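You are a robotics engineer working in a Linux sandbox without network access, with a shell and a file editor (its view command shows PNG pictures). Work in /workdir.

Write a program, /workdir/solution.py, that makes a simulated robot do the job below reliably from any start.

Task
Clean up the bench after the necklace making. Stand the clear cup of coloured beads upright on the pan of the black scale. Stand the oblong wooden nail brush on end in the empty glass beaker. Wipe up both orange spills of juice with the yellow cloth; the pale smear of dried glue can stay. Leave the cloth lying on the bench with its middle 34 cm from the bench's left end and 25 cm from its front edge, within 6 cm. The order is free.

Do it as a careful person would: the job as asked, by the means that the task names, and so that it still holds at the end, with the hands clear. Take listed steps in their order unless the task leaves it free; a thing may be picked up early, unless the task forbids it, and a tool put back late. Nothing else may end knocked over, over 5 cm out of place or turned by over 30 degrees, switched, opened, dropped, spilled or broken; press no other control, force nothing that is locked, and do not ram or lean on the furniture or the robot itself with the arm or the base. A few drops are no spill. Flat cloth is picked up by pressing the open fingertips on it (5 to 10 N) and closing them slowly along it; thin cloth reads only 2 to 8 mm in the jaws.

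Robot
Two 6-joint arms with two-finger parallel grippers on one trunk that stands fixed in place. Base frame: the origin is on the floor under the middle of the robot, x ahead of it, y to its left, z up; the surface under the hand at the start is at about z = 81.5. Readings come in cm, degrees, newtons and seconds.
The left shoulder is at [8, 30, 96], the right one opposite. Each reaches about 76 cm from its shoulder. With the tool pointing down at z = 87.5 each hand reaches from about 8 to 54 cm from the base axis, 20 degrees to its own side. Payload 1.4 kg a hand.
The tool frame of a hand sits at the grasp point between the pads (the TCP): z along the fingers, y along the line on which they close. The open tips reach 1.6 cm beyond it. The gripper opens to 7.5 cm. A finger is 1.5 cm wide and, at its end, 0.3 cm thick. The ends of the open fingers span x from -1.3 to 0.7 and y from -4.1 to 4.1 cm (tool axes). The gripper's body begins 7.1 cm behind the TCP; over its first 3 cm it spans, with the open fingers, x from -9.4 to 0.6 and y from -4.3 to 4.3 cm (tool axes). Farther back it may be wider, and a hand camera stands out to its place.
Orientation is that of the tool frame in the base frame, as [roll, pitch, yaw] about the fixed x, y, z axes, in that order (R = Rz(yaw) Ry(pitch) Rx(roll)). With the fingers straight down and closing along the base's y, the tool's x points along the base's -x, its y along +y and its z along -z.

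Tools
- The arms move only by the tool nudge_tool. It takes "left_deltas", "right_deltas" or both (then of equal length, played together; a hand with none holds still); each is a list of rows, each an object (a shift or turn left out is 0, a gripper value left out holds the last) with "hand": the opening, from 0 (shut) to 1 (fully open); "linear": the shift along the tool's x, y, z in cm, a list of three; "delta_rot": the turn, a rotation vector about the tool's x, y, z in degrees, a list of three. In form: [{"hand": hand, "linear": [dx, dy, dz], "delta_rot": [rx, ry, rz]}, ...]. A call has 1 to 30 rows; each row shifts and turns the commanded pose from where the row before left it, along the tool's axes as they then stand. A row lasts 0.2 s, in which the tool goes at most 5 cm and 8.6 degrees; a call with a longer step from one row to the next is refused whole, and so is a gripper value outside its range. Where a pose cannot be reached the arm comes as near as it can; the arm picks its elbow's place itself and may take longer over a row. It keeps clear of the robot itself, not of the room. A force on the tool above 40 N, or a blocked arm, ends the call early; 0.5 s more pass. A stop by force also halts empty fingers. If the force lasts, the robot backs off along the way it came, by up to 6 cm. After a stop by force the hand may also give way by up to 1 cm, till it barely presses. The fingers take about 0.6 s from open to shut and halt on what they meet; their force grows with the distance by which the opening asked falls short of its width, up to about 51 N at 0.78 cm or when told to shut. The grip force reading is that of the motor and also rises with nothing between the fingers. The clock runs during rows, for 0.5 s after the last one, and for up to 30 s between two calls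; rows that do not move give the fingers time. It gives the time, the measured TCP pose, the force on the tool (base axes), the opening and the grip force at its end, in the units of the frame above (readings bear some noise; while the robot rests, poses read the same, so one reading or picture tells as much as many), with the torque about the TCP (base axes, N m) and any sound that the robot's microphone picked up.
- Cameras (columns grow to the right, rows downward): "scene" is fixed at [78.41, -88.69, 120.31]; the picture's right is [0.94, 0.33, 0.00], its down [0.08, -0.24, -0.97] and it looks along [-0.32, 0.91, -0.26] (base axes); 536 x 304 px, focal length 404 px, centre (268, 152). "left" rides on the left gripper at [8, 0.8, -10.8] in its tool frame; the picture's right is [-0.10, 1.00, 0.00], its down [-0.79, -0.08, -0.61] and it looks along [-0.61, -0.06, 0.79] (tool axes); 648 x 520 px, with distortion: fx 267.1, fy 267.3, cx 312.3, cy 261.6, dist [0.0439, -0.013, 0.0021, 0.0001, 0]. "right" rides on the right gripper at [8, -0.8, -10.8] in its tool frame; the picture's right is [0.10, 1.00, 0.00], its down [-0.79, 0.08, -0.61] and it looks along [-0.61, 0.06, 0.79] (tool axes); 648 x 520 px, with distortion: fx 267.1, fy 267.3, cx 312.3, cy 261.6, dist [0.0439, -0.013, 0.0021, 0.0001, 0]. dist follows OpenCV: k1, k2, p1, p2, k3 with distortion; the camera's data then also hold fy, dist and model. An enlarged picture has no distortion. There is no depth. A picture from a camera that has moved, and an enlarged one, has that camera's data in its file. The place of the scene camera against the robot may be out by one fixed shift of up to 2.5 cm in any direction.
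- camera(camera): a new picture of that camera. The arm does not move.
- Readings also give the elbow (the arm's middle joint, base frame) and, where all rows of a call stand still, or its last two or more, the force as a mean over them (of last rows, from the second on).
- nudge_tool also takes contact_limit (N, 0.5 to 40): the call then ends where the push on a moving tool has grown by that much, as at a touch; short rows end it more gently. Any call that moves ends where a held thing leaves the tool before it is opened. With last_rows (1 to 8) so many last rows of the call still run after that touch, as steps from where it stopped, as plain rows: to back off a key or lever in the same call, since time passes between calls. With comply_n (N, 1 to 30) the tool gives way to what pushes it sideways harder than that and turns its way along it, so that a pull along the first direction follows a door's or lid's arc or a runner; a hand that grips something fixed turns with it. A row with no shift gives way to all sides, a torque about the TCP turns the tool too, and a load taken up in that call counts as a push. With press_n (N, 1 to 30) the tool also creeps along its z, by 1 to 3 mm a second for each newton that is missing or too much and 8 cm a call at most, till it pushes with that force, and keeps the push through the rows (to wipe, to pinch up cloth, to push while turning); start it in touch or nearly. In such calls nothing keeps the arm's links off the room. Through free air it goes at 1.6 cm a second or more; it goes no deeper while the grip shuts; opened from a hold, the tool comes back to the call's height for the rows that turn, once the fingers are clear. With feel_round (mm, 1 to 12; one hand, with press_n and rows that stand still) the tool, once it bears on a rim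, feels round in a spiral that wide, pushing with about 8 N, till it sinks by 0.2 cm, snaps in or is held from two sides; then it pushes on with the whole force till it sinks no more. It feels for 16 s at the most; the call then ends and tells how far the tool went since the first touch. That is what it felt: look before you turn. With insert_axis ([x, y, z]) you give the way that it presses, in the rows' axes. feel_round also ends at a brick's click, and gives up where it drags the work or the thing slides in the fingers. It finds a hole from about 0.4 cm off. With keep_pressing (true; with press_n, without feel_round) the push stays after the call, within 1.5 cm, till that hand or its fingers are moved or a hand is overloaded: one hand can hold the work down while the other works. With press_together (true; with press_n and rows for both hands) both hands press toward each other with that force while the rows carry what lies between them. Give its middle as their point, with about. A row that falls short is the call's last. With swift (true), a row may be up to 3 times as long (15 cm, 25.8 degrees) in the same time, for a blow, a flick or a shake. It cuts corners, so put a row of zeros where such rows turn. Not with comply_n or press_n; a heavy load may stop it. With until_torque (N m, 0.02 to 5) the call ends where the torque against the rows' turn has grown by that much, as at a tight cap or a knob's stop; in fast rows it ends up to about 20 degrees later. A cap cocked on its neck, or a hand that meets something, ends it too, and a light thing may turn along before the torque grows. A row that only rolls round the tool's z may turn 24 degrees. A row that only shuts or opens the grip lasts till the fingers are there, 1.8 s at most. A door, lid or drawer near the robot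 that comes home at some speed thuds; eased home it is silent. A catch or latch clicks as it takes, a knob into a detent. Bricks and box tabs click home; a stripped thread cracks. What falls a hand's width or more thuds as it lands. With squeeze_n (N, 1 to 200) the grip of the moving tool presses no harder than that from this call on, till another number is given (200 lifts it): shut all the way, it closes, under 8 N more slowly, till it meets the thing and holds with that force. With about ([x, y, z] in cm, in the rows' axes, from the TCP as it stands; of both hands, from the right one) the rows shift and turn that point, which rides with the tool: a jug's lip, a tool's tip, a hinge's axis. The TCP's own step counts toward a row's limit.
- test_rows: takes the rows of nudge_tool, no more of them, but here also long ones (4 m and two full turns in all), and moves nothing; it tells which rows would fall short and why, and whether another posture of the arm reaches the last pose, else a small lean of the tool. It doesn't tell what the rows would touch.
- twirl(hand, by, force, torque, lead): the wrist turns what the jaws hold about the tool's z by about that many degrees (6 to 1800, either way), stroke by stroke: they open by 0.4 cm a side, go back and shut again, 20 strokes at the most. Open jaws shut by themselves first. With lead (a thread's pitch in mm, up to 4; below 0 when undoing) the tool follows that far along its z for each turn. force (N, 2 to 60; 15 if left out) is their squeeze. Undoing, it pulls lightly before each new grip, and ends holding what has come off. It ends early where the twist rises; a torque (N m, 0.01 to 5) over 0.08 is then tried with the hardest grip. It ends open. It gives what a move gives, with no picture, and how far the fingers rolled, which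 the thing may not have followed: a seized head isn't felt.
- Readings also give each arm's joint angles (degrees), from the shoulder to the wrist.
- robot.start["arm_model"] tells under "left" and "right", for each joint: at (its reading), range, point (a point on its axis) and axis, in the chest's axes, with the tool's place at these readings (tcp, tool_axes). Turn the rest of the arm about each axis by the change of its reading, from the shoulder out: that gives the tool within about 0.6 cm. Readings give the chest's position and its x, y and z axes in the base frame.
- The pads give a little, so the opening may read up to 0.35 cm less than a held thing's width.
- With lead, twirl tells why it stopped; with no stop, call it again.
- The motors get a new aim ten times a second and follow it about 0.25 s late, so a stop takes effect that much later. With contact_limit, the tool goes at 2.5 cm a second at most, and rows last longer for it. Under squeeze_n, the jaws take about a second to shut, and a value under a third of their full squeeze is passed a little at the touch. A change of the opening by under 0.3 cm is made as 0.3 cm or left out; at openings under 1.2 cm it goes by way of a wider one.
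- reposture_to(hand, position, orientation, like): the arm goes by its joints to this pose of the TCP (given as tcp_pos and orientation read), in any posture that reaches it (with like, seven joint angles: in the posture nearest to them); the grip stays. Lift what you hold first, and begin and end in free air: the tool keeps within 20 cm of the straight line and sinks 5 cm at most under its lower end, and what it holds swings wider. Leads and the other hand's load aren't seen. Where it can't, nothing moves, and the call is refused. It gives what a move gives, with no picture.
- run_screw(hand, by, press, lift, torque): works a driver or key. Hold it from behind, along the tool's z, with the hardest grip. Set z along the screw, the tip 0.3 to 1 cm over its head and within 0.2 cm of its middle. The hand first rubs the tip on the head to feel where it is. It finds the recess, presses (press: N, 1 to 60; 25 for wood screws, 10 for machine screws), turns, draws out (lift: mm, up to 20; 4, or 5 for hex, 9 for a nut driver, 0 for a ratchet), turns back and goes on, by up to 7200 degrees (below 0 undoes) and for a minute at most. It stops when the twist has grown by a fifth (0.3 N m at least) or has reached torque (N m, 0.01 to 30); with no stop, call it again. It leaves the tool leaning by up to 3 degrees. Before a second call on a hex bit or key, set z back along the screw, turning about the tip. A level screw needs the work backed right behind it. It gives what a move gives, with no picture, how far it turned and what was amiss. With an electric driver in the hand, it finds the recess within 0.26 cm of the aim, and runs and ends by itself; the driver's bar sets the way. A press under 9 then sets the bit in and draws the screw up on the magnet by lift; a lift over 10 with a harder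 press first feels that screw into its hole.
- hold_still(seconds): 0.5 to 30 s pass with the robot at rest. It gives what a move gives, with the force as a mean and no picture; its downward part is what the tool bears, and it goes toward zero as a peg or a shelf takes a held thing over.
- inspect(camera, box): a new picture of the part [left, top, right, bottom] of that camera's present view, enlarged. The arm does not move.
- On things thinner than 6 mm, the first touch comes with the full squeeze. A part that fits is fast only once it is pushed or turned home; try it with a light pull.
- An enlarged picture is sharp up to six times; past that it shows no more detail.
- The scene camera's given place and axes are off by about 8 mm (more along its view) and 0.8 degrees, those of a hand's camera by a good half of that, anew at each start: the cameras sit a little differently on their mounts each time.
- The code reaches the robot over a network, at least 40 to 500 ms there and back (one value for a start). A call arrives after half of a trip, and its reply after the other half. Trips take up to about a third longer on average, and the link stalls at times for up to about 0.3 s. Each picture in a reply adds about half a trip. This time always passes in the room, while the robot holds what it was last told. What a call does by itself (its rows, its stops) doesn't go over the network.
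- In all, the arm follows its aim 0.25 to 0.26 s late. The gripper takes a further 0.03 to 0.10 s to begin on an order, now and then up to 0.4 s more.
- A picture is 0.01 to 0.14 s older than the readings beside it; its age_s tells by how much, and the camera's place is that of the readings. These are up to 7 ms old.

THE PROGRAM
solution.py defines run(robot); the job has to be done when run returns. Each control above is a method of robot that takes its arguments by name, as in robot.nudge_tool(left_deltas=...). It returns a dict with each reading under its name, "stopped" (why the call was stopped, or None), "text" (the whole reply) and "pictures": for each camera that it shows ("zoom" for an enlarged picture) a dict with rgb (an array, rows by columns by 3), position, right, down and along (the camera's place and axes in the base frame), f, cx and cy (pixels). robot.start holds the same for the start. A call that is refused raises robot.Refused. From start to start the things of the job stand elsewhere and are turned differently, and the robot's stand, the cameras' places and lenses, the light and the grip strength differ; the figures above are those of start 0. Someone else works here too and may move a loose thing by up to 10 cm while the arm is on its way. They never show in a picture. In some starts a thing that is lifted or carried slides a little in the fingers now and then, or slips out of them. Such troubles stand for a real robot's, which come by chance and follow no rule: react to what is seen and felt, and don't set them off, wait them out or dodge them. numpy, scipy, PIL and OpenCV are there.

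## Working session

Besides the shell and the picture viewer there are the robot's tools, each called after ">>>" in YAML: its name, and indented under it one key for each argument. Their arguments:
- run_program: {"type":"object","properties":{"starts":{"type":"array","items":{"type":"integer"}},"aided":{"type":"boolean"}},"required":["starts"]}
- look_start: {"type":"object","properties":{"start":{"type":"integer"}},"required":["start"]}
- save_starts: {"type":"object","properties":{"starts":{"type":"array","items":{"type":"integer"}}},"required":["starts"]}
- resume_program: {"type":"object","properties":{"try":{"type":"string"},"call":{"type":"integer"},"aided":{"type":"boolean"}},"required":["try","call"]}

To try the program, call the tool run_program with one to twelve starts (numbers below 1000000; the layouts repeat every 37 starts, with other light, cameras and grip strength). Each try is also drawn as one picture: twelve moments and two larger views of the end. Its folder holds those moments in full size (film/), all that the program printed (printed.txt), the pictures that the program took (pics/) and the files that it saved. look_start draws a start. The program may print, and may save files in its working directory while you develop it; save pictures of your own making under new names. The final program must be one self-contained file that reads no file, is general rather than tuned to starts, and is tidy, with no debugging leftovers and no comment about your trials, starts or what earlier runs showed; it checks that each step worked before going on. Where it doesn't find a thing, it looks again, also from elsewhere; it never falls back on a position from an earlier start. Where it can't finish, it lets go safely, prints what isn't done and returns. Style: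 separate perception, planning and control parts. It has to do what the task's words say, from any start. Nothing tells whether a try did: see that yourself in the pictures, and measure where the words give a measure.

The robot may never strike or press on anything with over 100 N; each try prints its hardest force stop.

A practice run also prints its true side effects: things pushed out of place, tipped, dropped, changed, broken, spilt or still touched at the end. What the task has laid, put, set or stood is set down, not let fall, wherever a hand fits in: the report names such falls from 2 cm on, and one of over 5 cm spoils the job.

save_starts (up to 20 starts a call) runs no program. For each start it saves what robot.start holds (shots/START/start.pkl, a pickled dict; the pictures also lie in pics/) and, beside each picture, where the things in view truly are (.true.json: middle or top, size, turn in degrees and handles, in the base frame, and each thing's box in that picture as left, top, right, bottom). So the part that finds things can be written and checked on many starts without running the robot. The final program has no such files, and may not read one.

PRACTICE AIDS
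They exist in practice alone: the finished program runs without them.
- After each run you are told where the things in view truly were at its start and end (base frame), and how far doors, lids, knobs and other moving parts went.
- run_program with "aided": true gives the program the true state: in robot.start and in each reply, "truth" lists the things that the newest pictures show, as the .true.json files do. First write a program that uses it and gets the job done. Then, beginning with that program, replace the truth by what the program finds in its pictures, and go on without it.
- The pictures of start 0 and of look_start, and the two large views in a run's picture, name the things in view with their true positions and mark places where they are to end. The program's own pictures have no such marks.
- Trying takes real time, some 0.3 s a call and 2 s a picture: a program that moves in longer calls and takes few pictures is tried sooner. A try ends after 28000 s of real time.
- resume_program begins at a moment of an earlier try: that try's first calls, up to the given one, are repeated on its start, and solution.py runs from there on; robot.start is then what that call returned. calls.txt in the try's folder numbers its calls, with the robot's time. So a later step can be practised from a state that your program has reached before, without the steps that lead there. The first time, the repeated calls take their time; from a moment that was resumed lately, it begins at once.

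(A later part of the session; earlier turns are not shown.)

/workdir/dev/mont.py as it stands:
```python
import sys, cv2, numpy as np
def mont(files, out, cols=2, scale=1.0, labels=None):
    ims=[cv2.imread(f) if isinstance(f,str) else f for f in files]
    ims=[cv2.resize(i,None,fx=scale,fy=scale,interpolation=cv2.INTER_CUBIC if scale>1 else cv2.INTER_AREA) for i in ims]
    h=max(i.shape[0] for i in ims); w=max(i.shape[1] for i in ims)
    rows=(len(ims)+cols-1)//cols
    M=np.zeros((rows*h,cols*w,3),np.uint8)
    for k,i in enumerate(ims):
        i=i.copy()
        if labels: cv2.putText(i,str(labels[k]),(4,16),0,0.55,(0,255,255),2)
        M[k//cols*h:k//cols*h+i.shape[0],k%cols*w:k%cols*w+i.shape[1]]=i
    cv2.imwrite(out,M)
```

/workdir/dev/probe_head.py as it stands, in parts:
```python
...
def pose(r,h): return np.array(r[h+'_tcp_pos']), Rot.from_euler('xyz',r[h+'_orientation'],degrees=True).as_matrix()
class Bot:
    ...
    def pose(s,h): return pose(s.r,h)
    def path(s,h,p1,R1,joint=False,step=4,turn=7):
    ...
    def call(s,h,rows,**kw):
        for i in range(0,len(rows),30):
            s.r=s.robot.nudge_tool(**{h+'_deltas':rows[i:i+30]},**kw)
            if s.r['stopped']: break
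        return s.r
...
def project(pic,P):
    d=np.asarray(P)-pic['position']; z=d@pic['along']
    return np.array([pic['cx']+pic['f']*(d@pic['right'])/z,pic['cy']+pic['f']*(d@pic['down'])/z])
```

>>> run_program:
  starts: [4,3]

```text
start 4: the program ran to its end; ended at 71 s after 59 calls; force stops 0; side effects: none; picture: runs/005_start4/film.png
truly, at the start (base frame, cm): bead cup middle [40.3, -17.8, 85.8], turned 155.0 degrees; kitchen scale pan top [61.8, -23.0, 83.3], turned -90.0 degrees; nail brush middle [47.2, 31.1, 83.2], turned -90.0 degrees; lab beaker middle [23.3, -12.3, 86.2], turned 15.0 degrees; cleaning cloth middle [56.2, 5.8, 81.6], its own corners [[43.9, 18.4, 81.6], [43.5, -5.5, 81.7], [67.7, -6.2, 81.6], [68.1, 17.7, 81.6]], 100% lying open; long workbench top [56.0, -45.0, 81.5], turned -90.0 degrees; index card middle [32.0, 27.0, 81.6], turned -90.0 degrees; kitchen scale tare button middle [51.4, -28.5, 83.4], slid to -0.0 (shut 0.0, open 0.2); rubber stamp middle [53.0, 30.0, 85.4], turned -90.0 degrees; plywood offcut middle [52.0, -34.0, 81.8], turned -40.0 degrees; kitchen scale middle [60.0, -23.0, 82.4], turned -90.0 degrees; ink pad middle [70.0, 26.0, 82.3], turned -90.0 degrees; battery charger middle [66.0, -45.0, 82.9], turned -90.0 degrees; charger switch middle [69.5, -47.7, 84.6], turned to -12.0 degrees (shut -12.0, open 12.0); battery tester middle [57.0, -60.0, 82.9], turned -98.0 degrees; test key middle [59.2, -60.3, 84.4], slid to -0.0 (shut 0.0, open 0.2)
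truly, at the end (base frame, cm): bead cup middle [40.3, -17.8, 85.8], turned 155.0 degrees; kitchen scale pan top [61.8, -23.0, 83.3], turned -90.0 degrees; nail brush middle [47.2, 31.1, 83.2], turned -90.0 degrees; lab beaker middle [23.3, -12.3, 86.2], turned 15.0 degrees; cleaning cloth middle [56.2, 5.8, 81.6], its own corners [[43.9, 18.4, 81.6], [43.5, -5.5, 81.7], [67.7, -6.2, 81.6], [68.1, 17.7, 81.6]], 100% lying open; long workbench top [56.0, -45.0, 81.5], turned -90.0 degrees; rubber stamp middle [53.0, 30.0, 85.4], turned -90.0 degrees; index card middle [32.0, 27.0, 81.6], turned -90.0 degrees; ink pad middle [70.0, 26.0, 82.3], turned -90.0 degrees; plywood offcut middle [52.0, -34.0, 81.8], turned -40.0 degrees; battery tester middle [57.0, -60.0, 82.9], turned -98.0 degrees; test key middle [59.2, -60.3, 84.4], slid to -0.0 (shut 0.0, open 0.2); right spring contact middle [61.1, -46.8, 84.1], slid to -0.0 (shut 0.0, open 0.4); left spring contact middle [61.1, -43.2, 84.1], slid to -0.0 (shut 0.0, open 0.4); rechargeable battery middle [56.0, -74.2, 82.6], turned 0.0 degrees; battery tray middle [56.0, -74.0, 82.4], turned -90.0 degrees
truly, parts that move: kitchen scale tare button slides from 0 (shut) to 2 (open) mm: -0 at the start, -0 to -0 on the way, -0 at the end; charger switch turns from -12 (shut) to 12 (open) degrees: -12 at the start, -12 to -12 on the way, -12 at the end; test key slides from 0 (shut) to 2 (open) mm: -0 at the start, -0 to -0 on the way, -0 at the end; tester spring contact slides from 0 (shut) to 4 (open) mm: -0 at the start, -0 to -0 on the way, -0 at the end; left spring contact slides from 0 (shut) to 4 (open) mm: -0 at the start, -0 to -0 on the way, -0 at the end; right spring contact slides from 0 (shut) to 4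 (open) mm: -0 at the start, -0 to -0 on the way, -0 at the end; tools drawer slides from 0 (shut) to 350 (open) mm: 0 at the start, 0 to 0 on the way, 0 at the end
0 None [] 26.0
go right [ 30. -30. 101.] err [ 0.56 -0.07 -0.21] [ 0.2 -0.1  0.2] m 6 F [3.3, 0.2, 2.0] w 7.5 None [] 27.7
go right [ 30. -15. 101.] err [-0.57  0.06  0.27] [0.4 0.3 0.4] m 4 F [0.1, 0.5, 0.0] w 7.5 None [] 30.2
go right [ 46. -25.  98.] err [-6.2   5.83  2.1 ] [ 0.1 -0.6 13.3] m -5 F [-5.9, -2.3, -2.3] w 7.5 None ['right hand out of reach, approached as far as the arm can'] 32.1
go right [ 50. -25. 104.] err [-0.26  0.02 -0.06] [ 0.   0.6 -0.2] m 7 F [-9.6, -0.5, -6.3] w 7.5 None [] 34.4
go right [ 56. -25.  96.] err [ 0.16  0.02 -0.71] [ 0.1  0.6 -0.4] m 48 F [8.4, 1.4, 1.5] w 7.5 None [] 36.9
go right [ 36. -22. 102.] err [ 2.07  0.02 -1.62] [  5.1  -7.6 -10.4] m -7 F [4.6, 2.1, 1.0] w 7.5 None ['right hand out of reach, approached as far as the arm can'] 41.4
go right [ 36. -10. 102.] err [  1.97 -11.74  -1.65] [  0.   -7.  -10.3] m -22 F [2.0, 0.1, 0.3] w 7.5 None ['right hand out of reach, approached as far as the arm can'] 42.5
go right [ 40. -45.  96.] err [ 0.24 -0.19  0.13] [-0.5  0.6 -0.1] m 11 F [4.7, -1.5, 1.6] w 7.5 None [] 46.0
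go right [ 30. -50. 100.] err [-0.11 -0.07 -0.3 ] [ 0.3 -0.2  1. ] m 5 F [-1.6, 2.1, -2.1] w 7.5 None [] 50.3
go left [40. 25. 99.] err [0.01 0.18 0.48] [-0.2 -0.5  0.1] m 4 F [-0.1, 0.5, -0.7] w 7.5 None [] 51.8
go left [ 30.  20. 101.] err [ 0.   -0.12 -0.08] [-0.1  0.6  0. ] m 5 F [3.8, -0.3, 2.4] w 7.5 None [] 53.7
go left [ 32.   8. 100.] err [-0.15  0.09  0.16] [-0.3 -0.4  0.9] m 2 F [-1.4, 1.9, -1.4] w 7.5 None [] 56.0
go left [46. 15. 96.] err [-8.74 -5.53  3.06] [ -0.2  -0.9 -19.9] m -7 F [-3.0, 1.9, -0.2] w 7.5 None ['left hand out of reach, approached as far as the arm can'] 57.5
go left [ 36.  15. 103.] err [ 1.07 -5.17 -4.21] [-21.6 -15.6  65.4] m -19 F [3.3, -0.9, 1.5] w 7.5 None ['left hand out of reach, approached as far as the arm can'] 58.8
go left [ 36.  15. 103.] err [ 0.18 -3.68 -3.78] [  5.1 -12.6 -64.3] m -3 F [5.1, -2.7, 1.5] w 7.5 None ['left hand out of reach, approached as far as the arm can'] 60.8
go left [44. 10. 96.] err [-6.99  1.08  3.34] [-1.   1.9 35.9] m -8 F [-4.8, 1.4, -2.2] w 7.5 None ['left hand out of reach, approached as far as the arm can'] 62.1
go left [44. 10. 96.] err [ 0.05 -0.08 -0.6 ] [ 0.5  1.  -0.1] m 45 F [3.9, -2.5, 0.5] w 7.5 None [] 65.0
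go left [36.  8. 90.] err [-0.01  0.22  0.58] [-0.7 -1.1 -0.3] m 22 F [-6.3, 4.1, -1.0] w 7.5 None [] 68.1
go left [44. 22. 92.] err [-0.04 -0.12 -0.12] [ 0.1 -0.4  0.3] m 14 F [-5.0, -0.2, -1.8] w 7.5 None [] 70.4

start 3: the program ran to its end; ended at 72 s after 59 calls; force stops 0; side effects: none; picture: runs/005_start3/film.png
truly, at the start (base frame, cm): bead cup middle [42.7, -33.3, 85.8], turned 67.0 degrees; kitchen scale pan top [61.8, -33.0, 83.3], turned -90.0 degrees; nail brush middle [42.8, 16.0, 83.2], turned -56.0 degrees; lab beaker middle [28.6, -25.8, 86.2], turned 59.0 degrees; cleaning cloth middle [56.2, -4.2, 81.6], its own corners [[43.9, 8.4, 81.6], [43.5, -15.5, 81.7], [67.7, -16.2, 81.6], [68.1, 7.7, 81.6]], 100% lying open; long workbench top [56.0, -55.0, 81.5], turned -90.0 degrees; kitchen scale tare button middle [51.4, -38.5, 83.4], slid to -0.0 (shut 0.0, open 0.2); kitchen scale middle [60.0, -33.0, 82.4], turned -90.0 degrees; plywood offcut middle [52.0, -44.0, 81.8], turned -40.0 degrees; index card middle [32.0, 17.0, 81.6], turned -90.0 degrees; rubber stamp middle [53.0, 20.0, 85.4], turned -90.0 degrees; plywood offcut middle [73.0, -22.0, 81.8], turned -110.0 degrees; left spring contact middle [61.1, -53.2, 84.1], slid to -0.0 (shut 0.0, open 0.4); right spring contact middle [61.1, -56.8, 84.1], slid to -0.0 (shut 0.0, open 0.4); battery charger middle [66.0, -55.0, 82.9], turned -90.0 degrees; ink pad middle [70.0, 16.0, 82.3], turned -90.0 degrees
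truly, at the end (base frame, cm): bead cup middle [42.7, -33.3, 85.8], turned 67.0 degrees; kitchen scale pan top [61.8, -33.0, 83.3], turned -90.0 degrees; nail brush middle [42.8, 16.0, 83.2], turned -56.0 degrees; lab beaker middle [28.6, -25.8, 86.2], turned 59.0 degrees; cleaning cloth middle [56.2, -4.2, 81.6], its own corners [[43.9, 8.4, 81.6], [43.5, -15.5, 81.7], [67.7, -16.2, 81.6], [68.1, 7.7, 81.6]], 100% lying open; long workbench top [56.0, -55.0, 81.5], turned -90.0 degrees; rubber stamp middle [53.0, 20.0, 85.4], turned -90.0 degrees; index card middle [32.0, 17.0, 81.6], turned -90.0 degrees; ink pad middle [70.0, 16.0, 82.3], turned -90.0 degrees; plywood offcut middle [52.0, -44.0, 81.8], turned -40.0 degrees; kitchen scale tare button middle [51.4, -38.5, 83.4], slid to -0.0 (shut 0.0, open 0.2); left spring contact middle [61.1, -53.2, 84.1], slid to -0.0 (shut 0.0, open 0.4); right spring contact middle [61.1, -56.8, 84.1], slid to -0.0 (shut 0.0, open 0.4); battery tester middle [57.0, -70.0, 82.9], turned -98.0 degrees; kitchen scale middle [60.0, -33.0, 82.4], turned -90.0 degrees; battery charger middle [66.0, -55.0, 82.9], turned -90.0 degrees
truly, parts that move: kitchen scale tare button slides from 0 (shut) to 2 (open) mm: -0 at the start, -0 to -0 on the way, -0 at the end; left spring contact slides from 0 (shut) to 4 (open) mm: -0 at the start, -0 to -0 on the way, -0 at the end; right spring contact slides from 0 (shut) to 4 (open) mm: -0 at the start, -0 to -0 on the way, -0 at the end; charger switch turns from -12 (shut) to 12 (open) degrees: -12 at the start, -12 to -12 on the way, -12 at the end; test key slides from 0 (shut) to 2 (open) mm: -0 at the start, -0 to -0 on the way, -0 at the end; tools drawer slides from 0 (shut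) to 350 (open) mm: 0 at the start, 0 to 0 on the way, 0 at the end
.9] w 0.0 None [] 27.4
go right [ 30. -30. 101.] err [ 0.57 -0.04 -0.15] [0.1 0.1 0.1] m 6 F [2.1, -0.8, 2.7] w 7.5 None [] 29.1
go right [ 30. -15. 101.] err [-0.6  -0.22  0.1 ] [0.2 0.1 0.5] m 4 F [-4.7, -3.4, -3.3] w 7.5 None [] 31.4
go right [ 46. -25.  98.] err [-6.26  5.77  2.04] [-0.1 -0.4 12.8] m -5 F [-4.7, -1.0, -2.9] w 7.5 None ['right hand out of reach, approached as far as the arm can'] 33.3
go right [ 50. -25. 104.] err [0.   0.28 0.12] [0.2 0.2 0.4] m 7 F [-7.6, -0.5, -5.6] w 7.5 None [] 35.3
go right [ 56. -25.  96.] err [ 0.3  -0.09 -0.83] [-0.1  1.  -0.7] m 48 F [6.9, 0.5, 1.0] w 7.5 None [] 37.8
go right [ 36. -22. 102.] err [ 1.29 -0.09 -1.59] [ 4.5 -6.6 -8.9] m -7 F [3.2, 3.2, -0.2] w 7.5 None ['right hand out of reach, approached as far as the arm can'] 42.5
go right [ 36. -10. 102.] err [  1.19 -11.91  -1.59] [-0.6 -6.  -8.8] m -22 F [-3.4, -2.8, -3.0] w 7.5 None ['right hand out of reach, approached as far as the arm can'] 43.5
go right [ 40. -45.  96.] err [ 0.24 -0.15  0.23] [-0.3 -0.   0.2] m 11 F [7.4, -2.0, 1.6] w 7.5 None [] 46.6
go right [ 30. -50. 100.] err [ 0.17  0.06 -0.31] [ 0.3 -0.1  0.8] m 5 F [1.5, -0.3, -1.1] w 7.5 None [] 50.9
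go left [40. 25. 99.] err [-0.08  0.16  0.42] [-0.2 -0.8 -0.1] m 4 F [-3.9, 0.7, -2.7] w 7.5 None [] 52.3
go left [ 30.  20. 101.] err [ 0.33 -0.27 -0.19] [-0.3  0.2  0. ] m 5 F [4.6, -1.4, 1.6] w 7.5 None [] 54.0
go left [ 32.   8. 100.] err [-0.44  0.05  0.17] [ 0.  -0.1  0.8] m 2 F [-4.2, 5.1, -4.2] w 7.5 None [] 56.3
go left [46. 15. 96.] err [-9.97 -6.04  3.35] [ -0.2  -0.3 -21.7] m -7 F [-2.3, 1.5, -0.8] w 7.5 None ['left hand out of reach, approached as far as the arm can'] 57.7
go left [ 36.  15. 103.] err [ 0.05 -5.51 -3.85] [-21.6 -14.9  63.3] m -19 F [2.5, -1.1, 2.3] w 7.5 None ['left hand out of reach, approached as far as the arm can'] 59.0
go left [ 36.  15. 103.] err [-0.66 -3.44 -3.26] [  4.3 -11.  -55.9] m -3 F [1.8, -1.8, 0.5] w 7.5 None ['left hand out of reach, approached as far as the arm can'] 61.3
go left [44. 10. 96.] err [-7.83  1.43  3.78] [-1.6  3.5 42.2] m -8 F [-7.3, 3.9, -5.0] w 7.5 None ['left hand out of reach, approached as far as the arm can'] 62.5
go left [44. 10. 96.] err [ 0.27 -0.16 -0.48] [ 0.5  0.5 -0.3] m 45 F [4.7, -2.4, 1.3] w 7.5 None [] 65.6
go left [36.  8. 90.] err [0.09 0.16 0.44] [-1.1 -1.  -0.2] m 22 F [-3.5, 2.0, -0.2] w 7.5 None [] 68.6
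go left [44. 22. 92.] err [-0.03 -0.43 -0.05] [ 0.4 -0.2  0.4] m 14 F [-7.8, 1.6, -2.3] w 7.5 None [] 71.1
```

```bash
cd /workdir; head -9 runs/005_start3/printed.txt; cat > dev/showlog.py <<'E'
import sys,pickle; sys.path.insert(0,'/workdir/dev')
from mont import *
L=pickle.load(open(sys.argv[1]+'/log.pkl','rb'))
idx=eval(sys.argv[2]); cols=int(sys.argv[3]); sc=float(sys.argv[4])
mont([L[i]['pic']['rgb'][...,::-1].copy() for i in idx],'/workdir/view/a.png',cols,sc,[f"{i} {L[i]['cam']} {L[i]['tag']}" for i in idx])
print(len(L))
E
python3 dev/showlog.py runs/005_start3 "[1,3,5,7]" 2 1.3
```

```text
go left [39.3 29.9 98.2] err [-0.03  0.07 -0.55] [ 0.3  1.  -0.2] m 7 F [-4.6, 0.0, -3.4] w 7.5 None [] 1.2
go right [ 49.8 -30.3  96.6] err [-0.13  0.06 -3.55] [-0.3 -0.7  0.2] m -99 F [-11.0, 0.3, -2.8] w 7.5 None ['right hand out of reach, approached as far as the arm can'] 2.3
go right [ 38. -30.  98.] err [-0.06 -0.13 -0.46] [0.  0.9 0. ] m 9 F [7.0, 0.1, 2.9] w 7.5 None [] 4.5
go right [ 38. -30.  98.] err [-0.01 -0.02 -0.15] [-0.   0.2  0.1] m 9 F [3.1, 0.5, 0.1] w 7.5 None [] 5.6
go right [ 38. -30.  98.] err [-0.02 -0.01 -0.14] [-0.   0.2  0.1] m 9 F [0.2, 0.1, -2.1] w 7.5 None [] 6.7
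go right [ 38. -30.  98.] err [0.15 0.04 0.36] [ 0.2 -0.5 -0.7] m 11 F [5.9, 0.2, 1.8] w 7.5 None [] 11.3
go right [ 38. -30.  98.] err [-0.06  0.09  0.15] [-0.1 -0.4  1.2] m 11 F [-3.3, 0.9, -1.8] w 7.5 None [] 19.9
go right [ 38. -30.  98.] err [ 0.01 -0.01  0.12] [-0.1 -0.4  0. ] m 11 F [0.3, 0.6, -0.1] w 0.0 None [] 21.9
go right [ 38. -30.  98.] err [-0.24 -0.07 -0.01] [ 0.1 -0.  -1.1] m 9 F [-7.2, -0.4, -2.9] w 0.0 None [] 27.4
29
```

View /workdir/view/a.png

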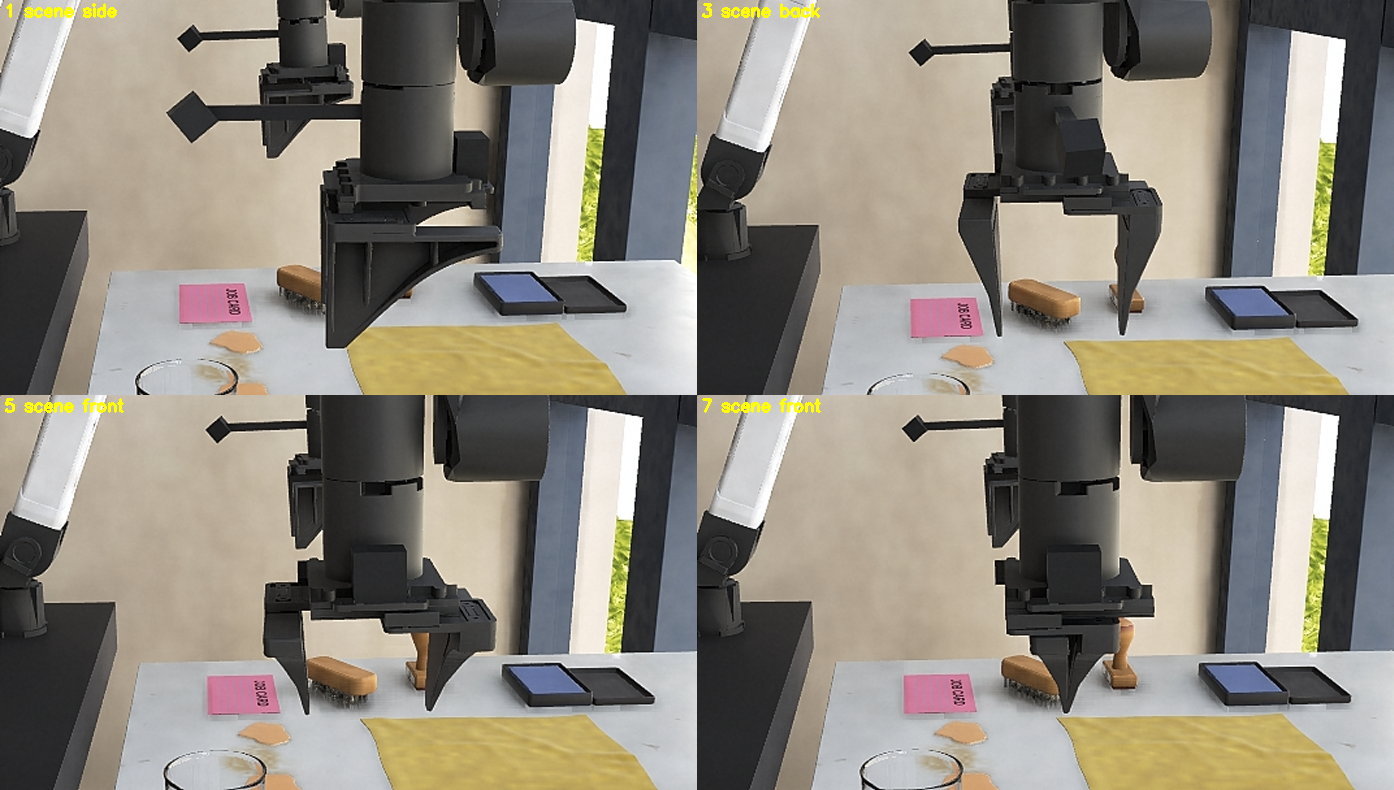

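```bash
cd /workdir; cat > /tmp/t.py <<'E'
import sys; sys.path.insert(0,'dev')
exec(open('dev/kin0.py').read()+open('dev/probe_head.py').read())
import cv2
L=pickle.load(open('runs/005_start3/log.pkl','rb'))
out=[]
for i,plane in((1,'xz'),(3,'yz')):
    e=L[i]; pic=e['pic']; p,R=pose(e['state'],'right'); S=3
    im=cv2.resize(pic['rgb'][...,::-1],None,fx=S,fy=S,interpolation=cv2.INTER_CUBIC)
    im=(255*(im/255.)**0.6).astype(np.uint8)
    for a in range(-10,11,2):
        for z in range(-16,4,2):
            P=p+R@([a,-4.0,z] if plane=='xz' else [0.6,a,z])
            u=(project(pic,P)*S).astype(int); cv2.circle(im,tuple(u),2,(0,0,255) if a==0 or z==0 else (0,255,0),-1)
    out.append(im[0:850,330:1250] if plane=='xz' else im[0:850,450:1200])
cv2.imwrite('view/b.png',np.hstack(out))
E
python3 /tmp/t.py; python3 dev/showlog.py runs/005_start3 "[0,2,4,9,10,12,13,18,19]" 3 0.85
```

```text
29
```

View /workdir/view/b.png

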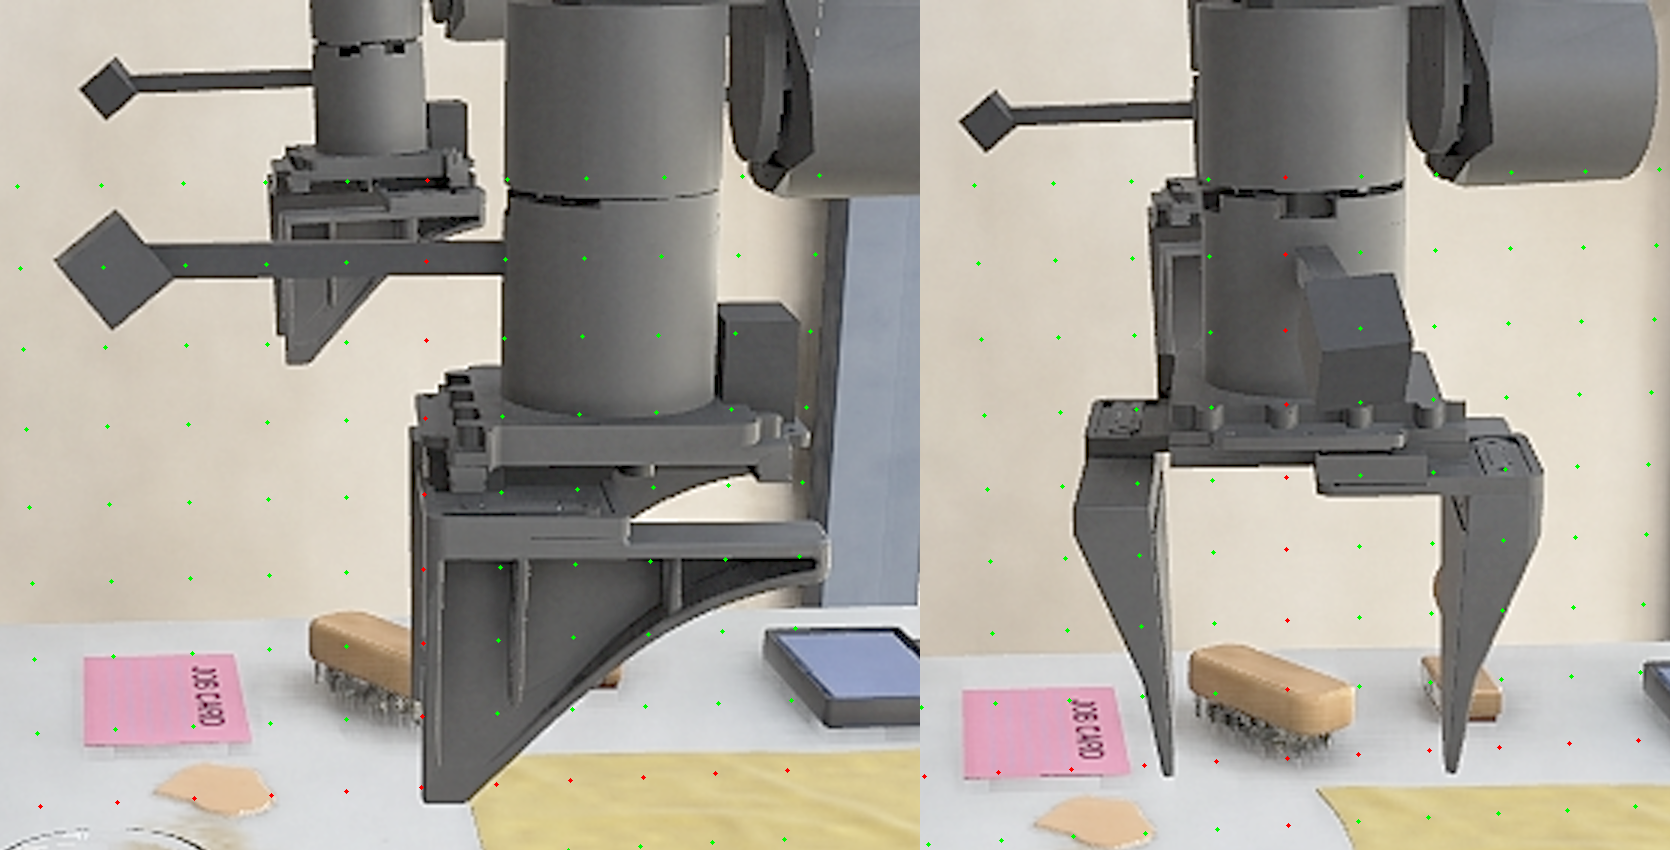

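View /workdir/view/a.png

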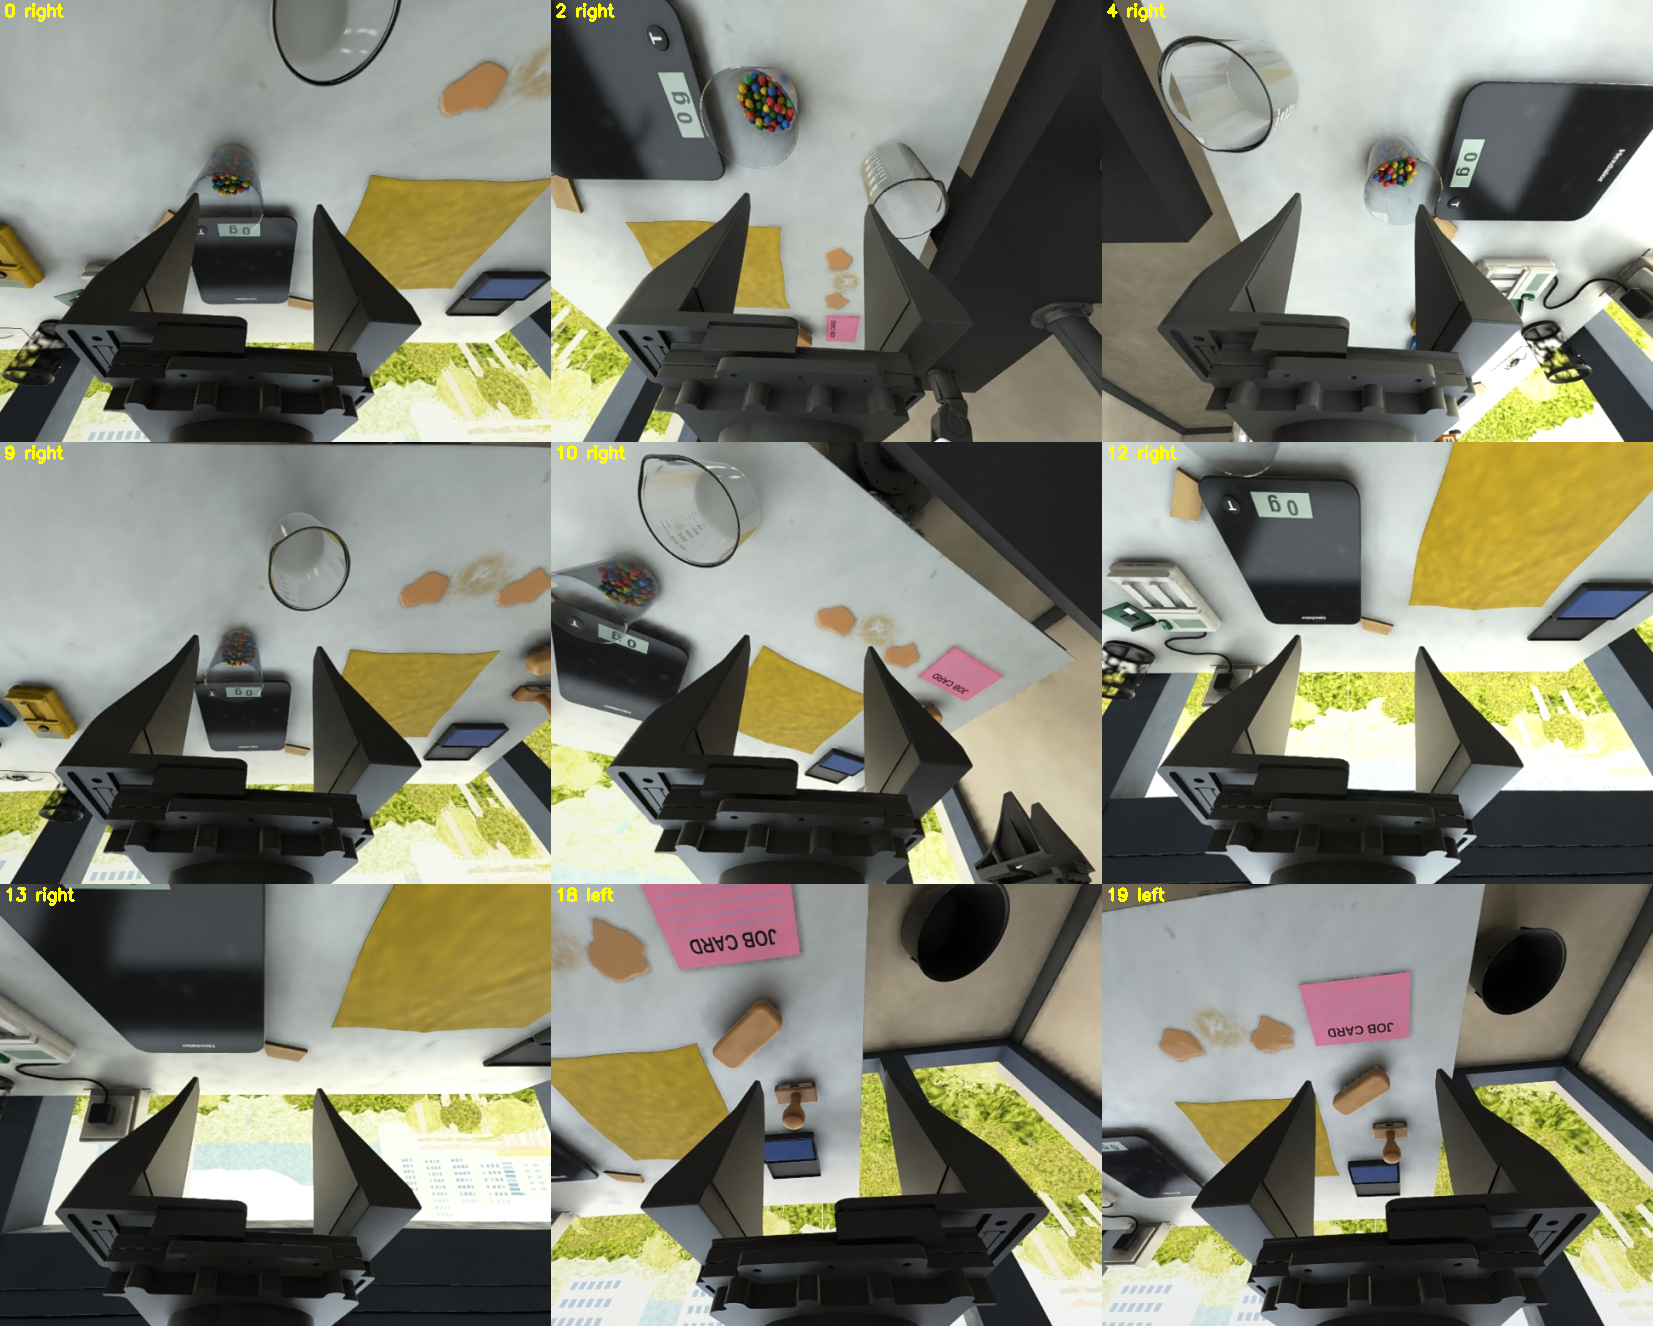

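```bash
cd /workdir
cat > dev/cam0.py <<'E'
import cv2, json
class Cam:
    def __init__(s,pic,dR=np.eye(3),dp=np.zeros(3)):
        s.rgb=pic['rgb']; s.p=np.array(pic['position'])+dp
        R=np.array([pic['right'],pic['down'],pic['along']]).T; U,_,V=np.linalg.svd(R); s.R=dR@U@V
        s.f=np.array([pic['f'],pic.get('fy',pic['f'])]); s.c=np.array([pic['cx'],pic['cy']]); s.d=np.array(pic.get('dist',np.zeros(5)))
    def proj(s,P):
        q=(np.asarray(P)-s.p)@s.R; z=np.maximum(q[...,2],1e-3); x=q[...,0]/z; y=q[...,1]/z
        r=np.minimum(x*x+y*y,3.5); k1,k2,p1,p2,k3=s.d; g=1+k1*r+k2*r*r
        return np.stack([x*g+2*p1*x*y+p2*(r+2*x*x),y*g+p1*(r+2*y*y)+2*p2*x*y],-1)*s.f+s.c
    def ray(s,uv):
        uv=np.asarray(uv,float); K=np.array([[s.f[0],0,s.c[0]],[0,s.f[1],s.c[1]],[0,0,1]])
        n=cv2.undistortPoints(uv.reshape(-1,1,2),K,s.d).reshape(uv.shape)
        return np.concatenate([n,np.ones(uv.shape[:-1]+(1,))],-1)@s.R.T
    def hit(s,uv,z):
        d=s.ray(uv); return s.p+d*((z-s.p[2])/d[...,2])[...,None]
    def ortho(s,x0,x1,y0,y1,z,res=0.2):
        xs=np.arange(x1,x0,-res); ys=np.arange(y1,y0,-res)
        P=np.stack(list(np.meshgrid(xs,ys,indexing='ij'))+[np.full((len(xs),len(ys)),z)],-1)
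        uv=s.proj(P).astype(np.float32)
        return cv2.remap(s.rgb,uv[...,0],uv[...,1],cv2.INTER_LINEAR)
def truth(n):
    return {t['name']:t for t in json.load(open(f'/workdir/shots/{n%37}/pics/000_scene.true.json'))['things']}
def shift(n):
    c=truth(n)['cleaning cloth']['centre']; return np.array([c[0]-56.2,c[1]-5.8,0])
E
cat > /tmp/t.py <<'E'
import sys; sys.path.insert(0,'dev')
exec(open('dev/kin0.py').read()+open('dev/probe_head.py').read()+open('dev/cam0.py').read())
from mont import mont
out=[];lab=[]
for n in(3,4):
  L=pickle.load(open(f'runs/005_start{n}/log.pkl','rb')); T=truth(n); sh=shift(n)
  for i in (2,9,10,19,20,25):
    c=Cam(L[i]['pic']); y1=45+sh[1]; im=c.ortho(15,80,y1-85,y1,81.6,0.16)[...,::-1].copy()
    px=lambda P:np.array([(y1-P[1])/.16,(80-P[0])/.16]).astype(int)
    cv2.polylines(im,[np.array([px(p) for p in T['cleaning cloth']['corners']])],True,(255,0,0),1)
    cv2.polylines(im,[np.array([px(sh[:2]+[32+a*3.8,27+b*6.35]) for a,b in((1,1),(1,-1),(-1,-1),(-1,1))])],True,(255,0,0),1)
    cv2.polylines(im,[np.array([px(sh[:2]+p) for p in([20,-60],[20,40],[92,40])])],False,(0,0,255),1)
    out.append(im); lab.append(f'{n} {i}')
mont(out,'view/a.png',3,1,lab)
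E
python3 /tmp/t.py
```

```text
(no output)
```

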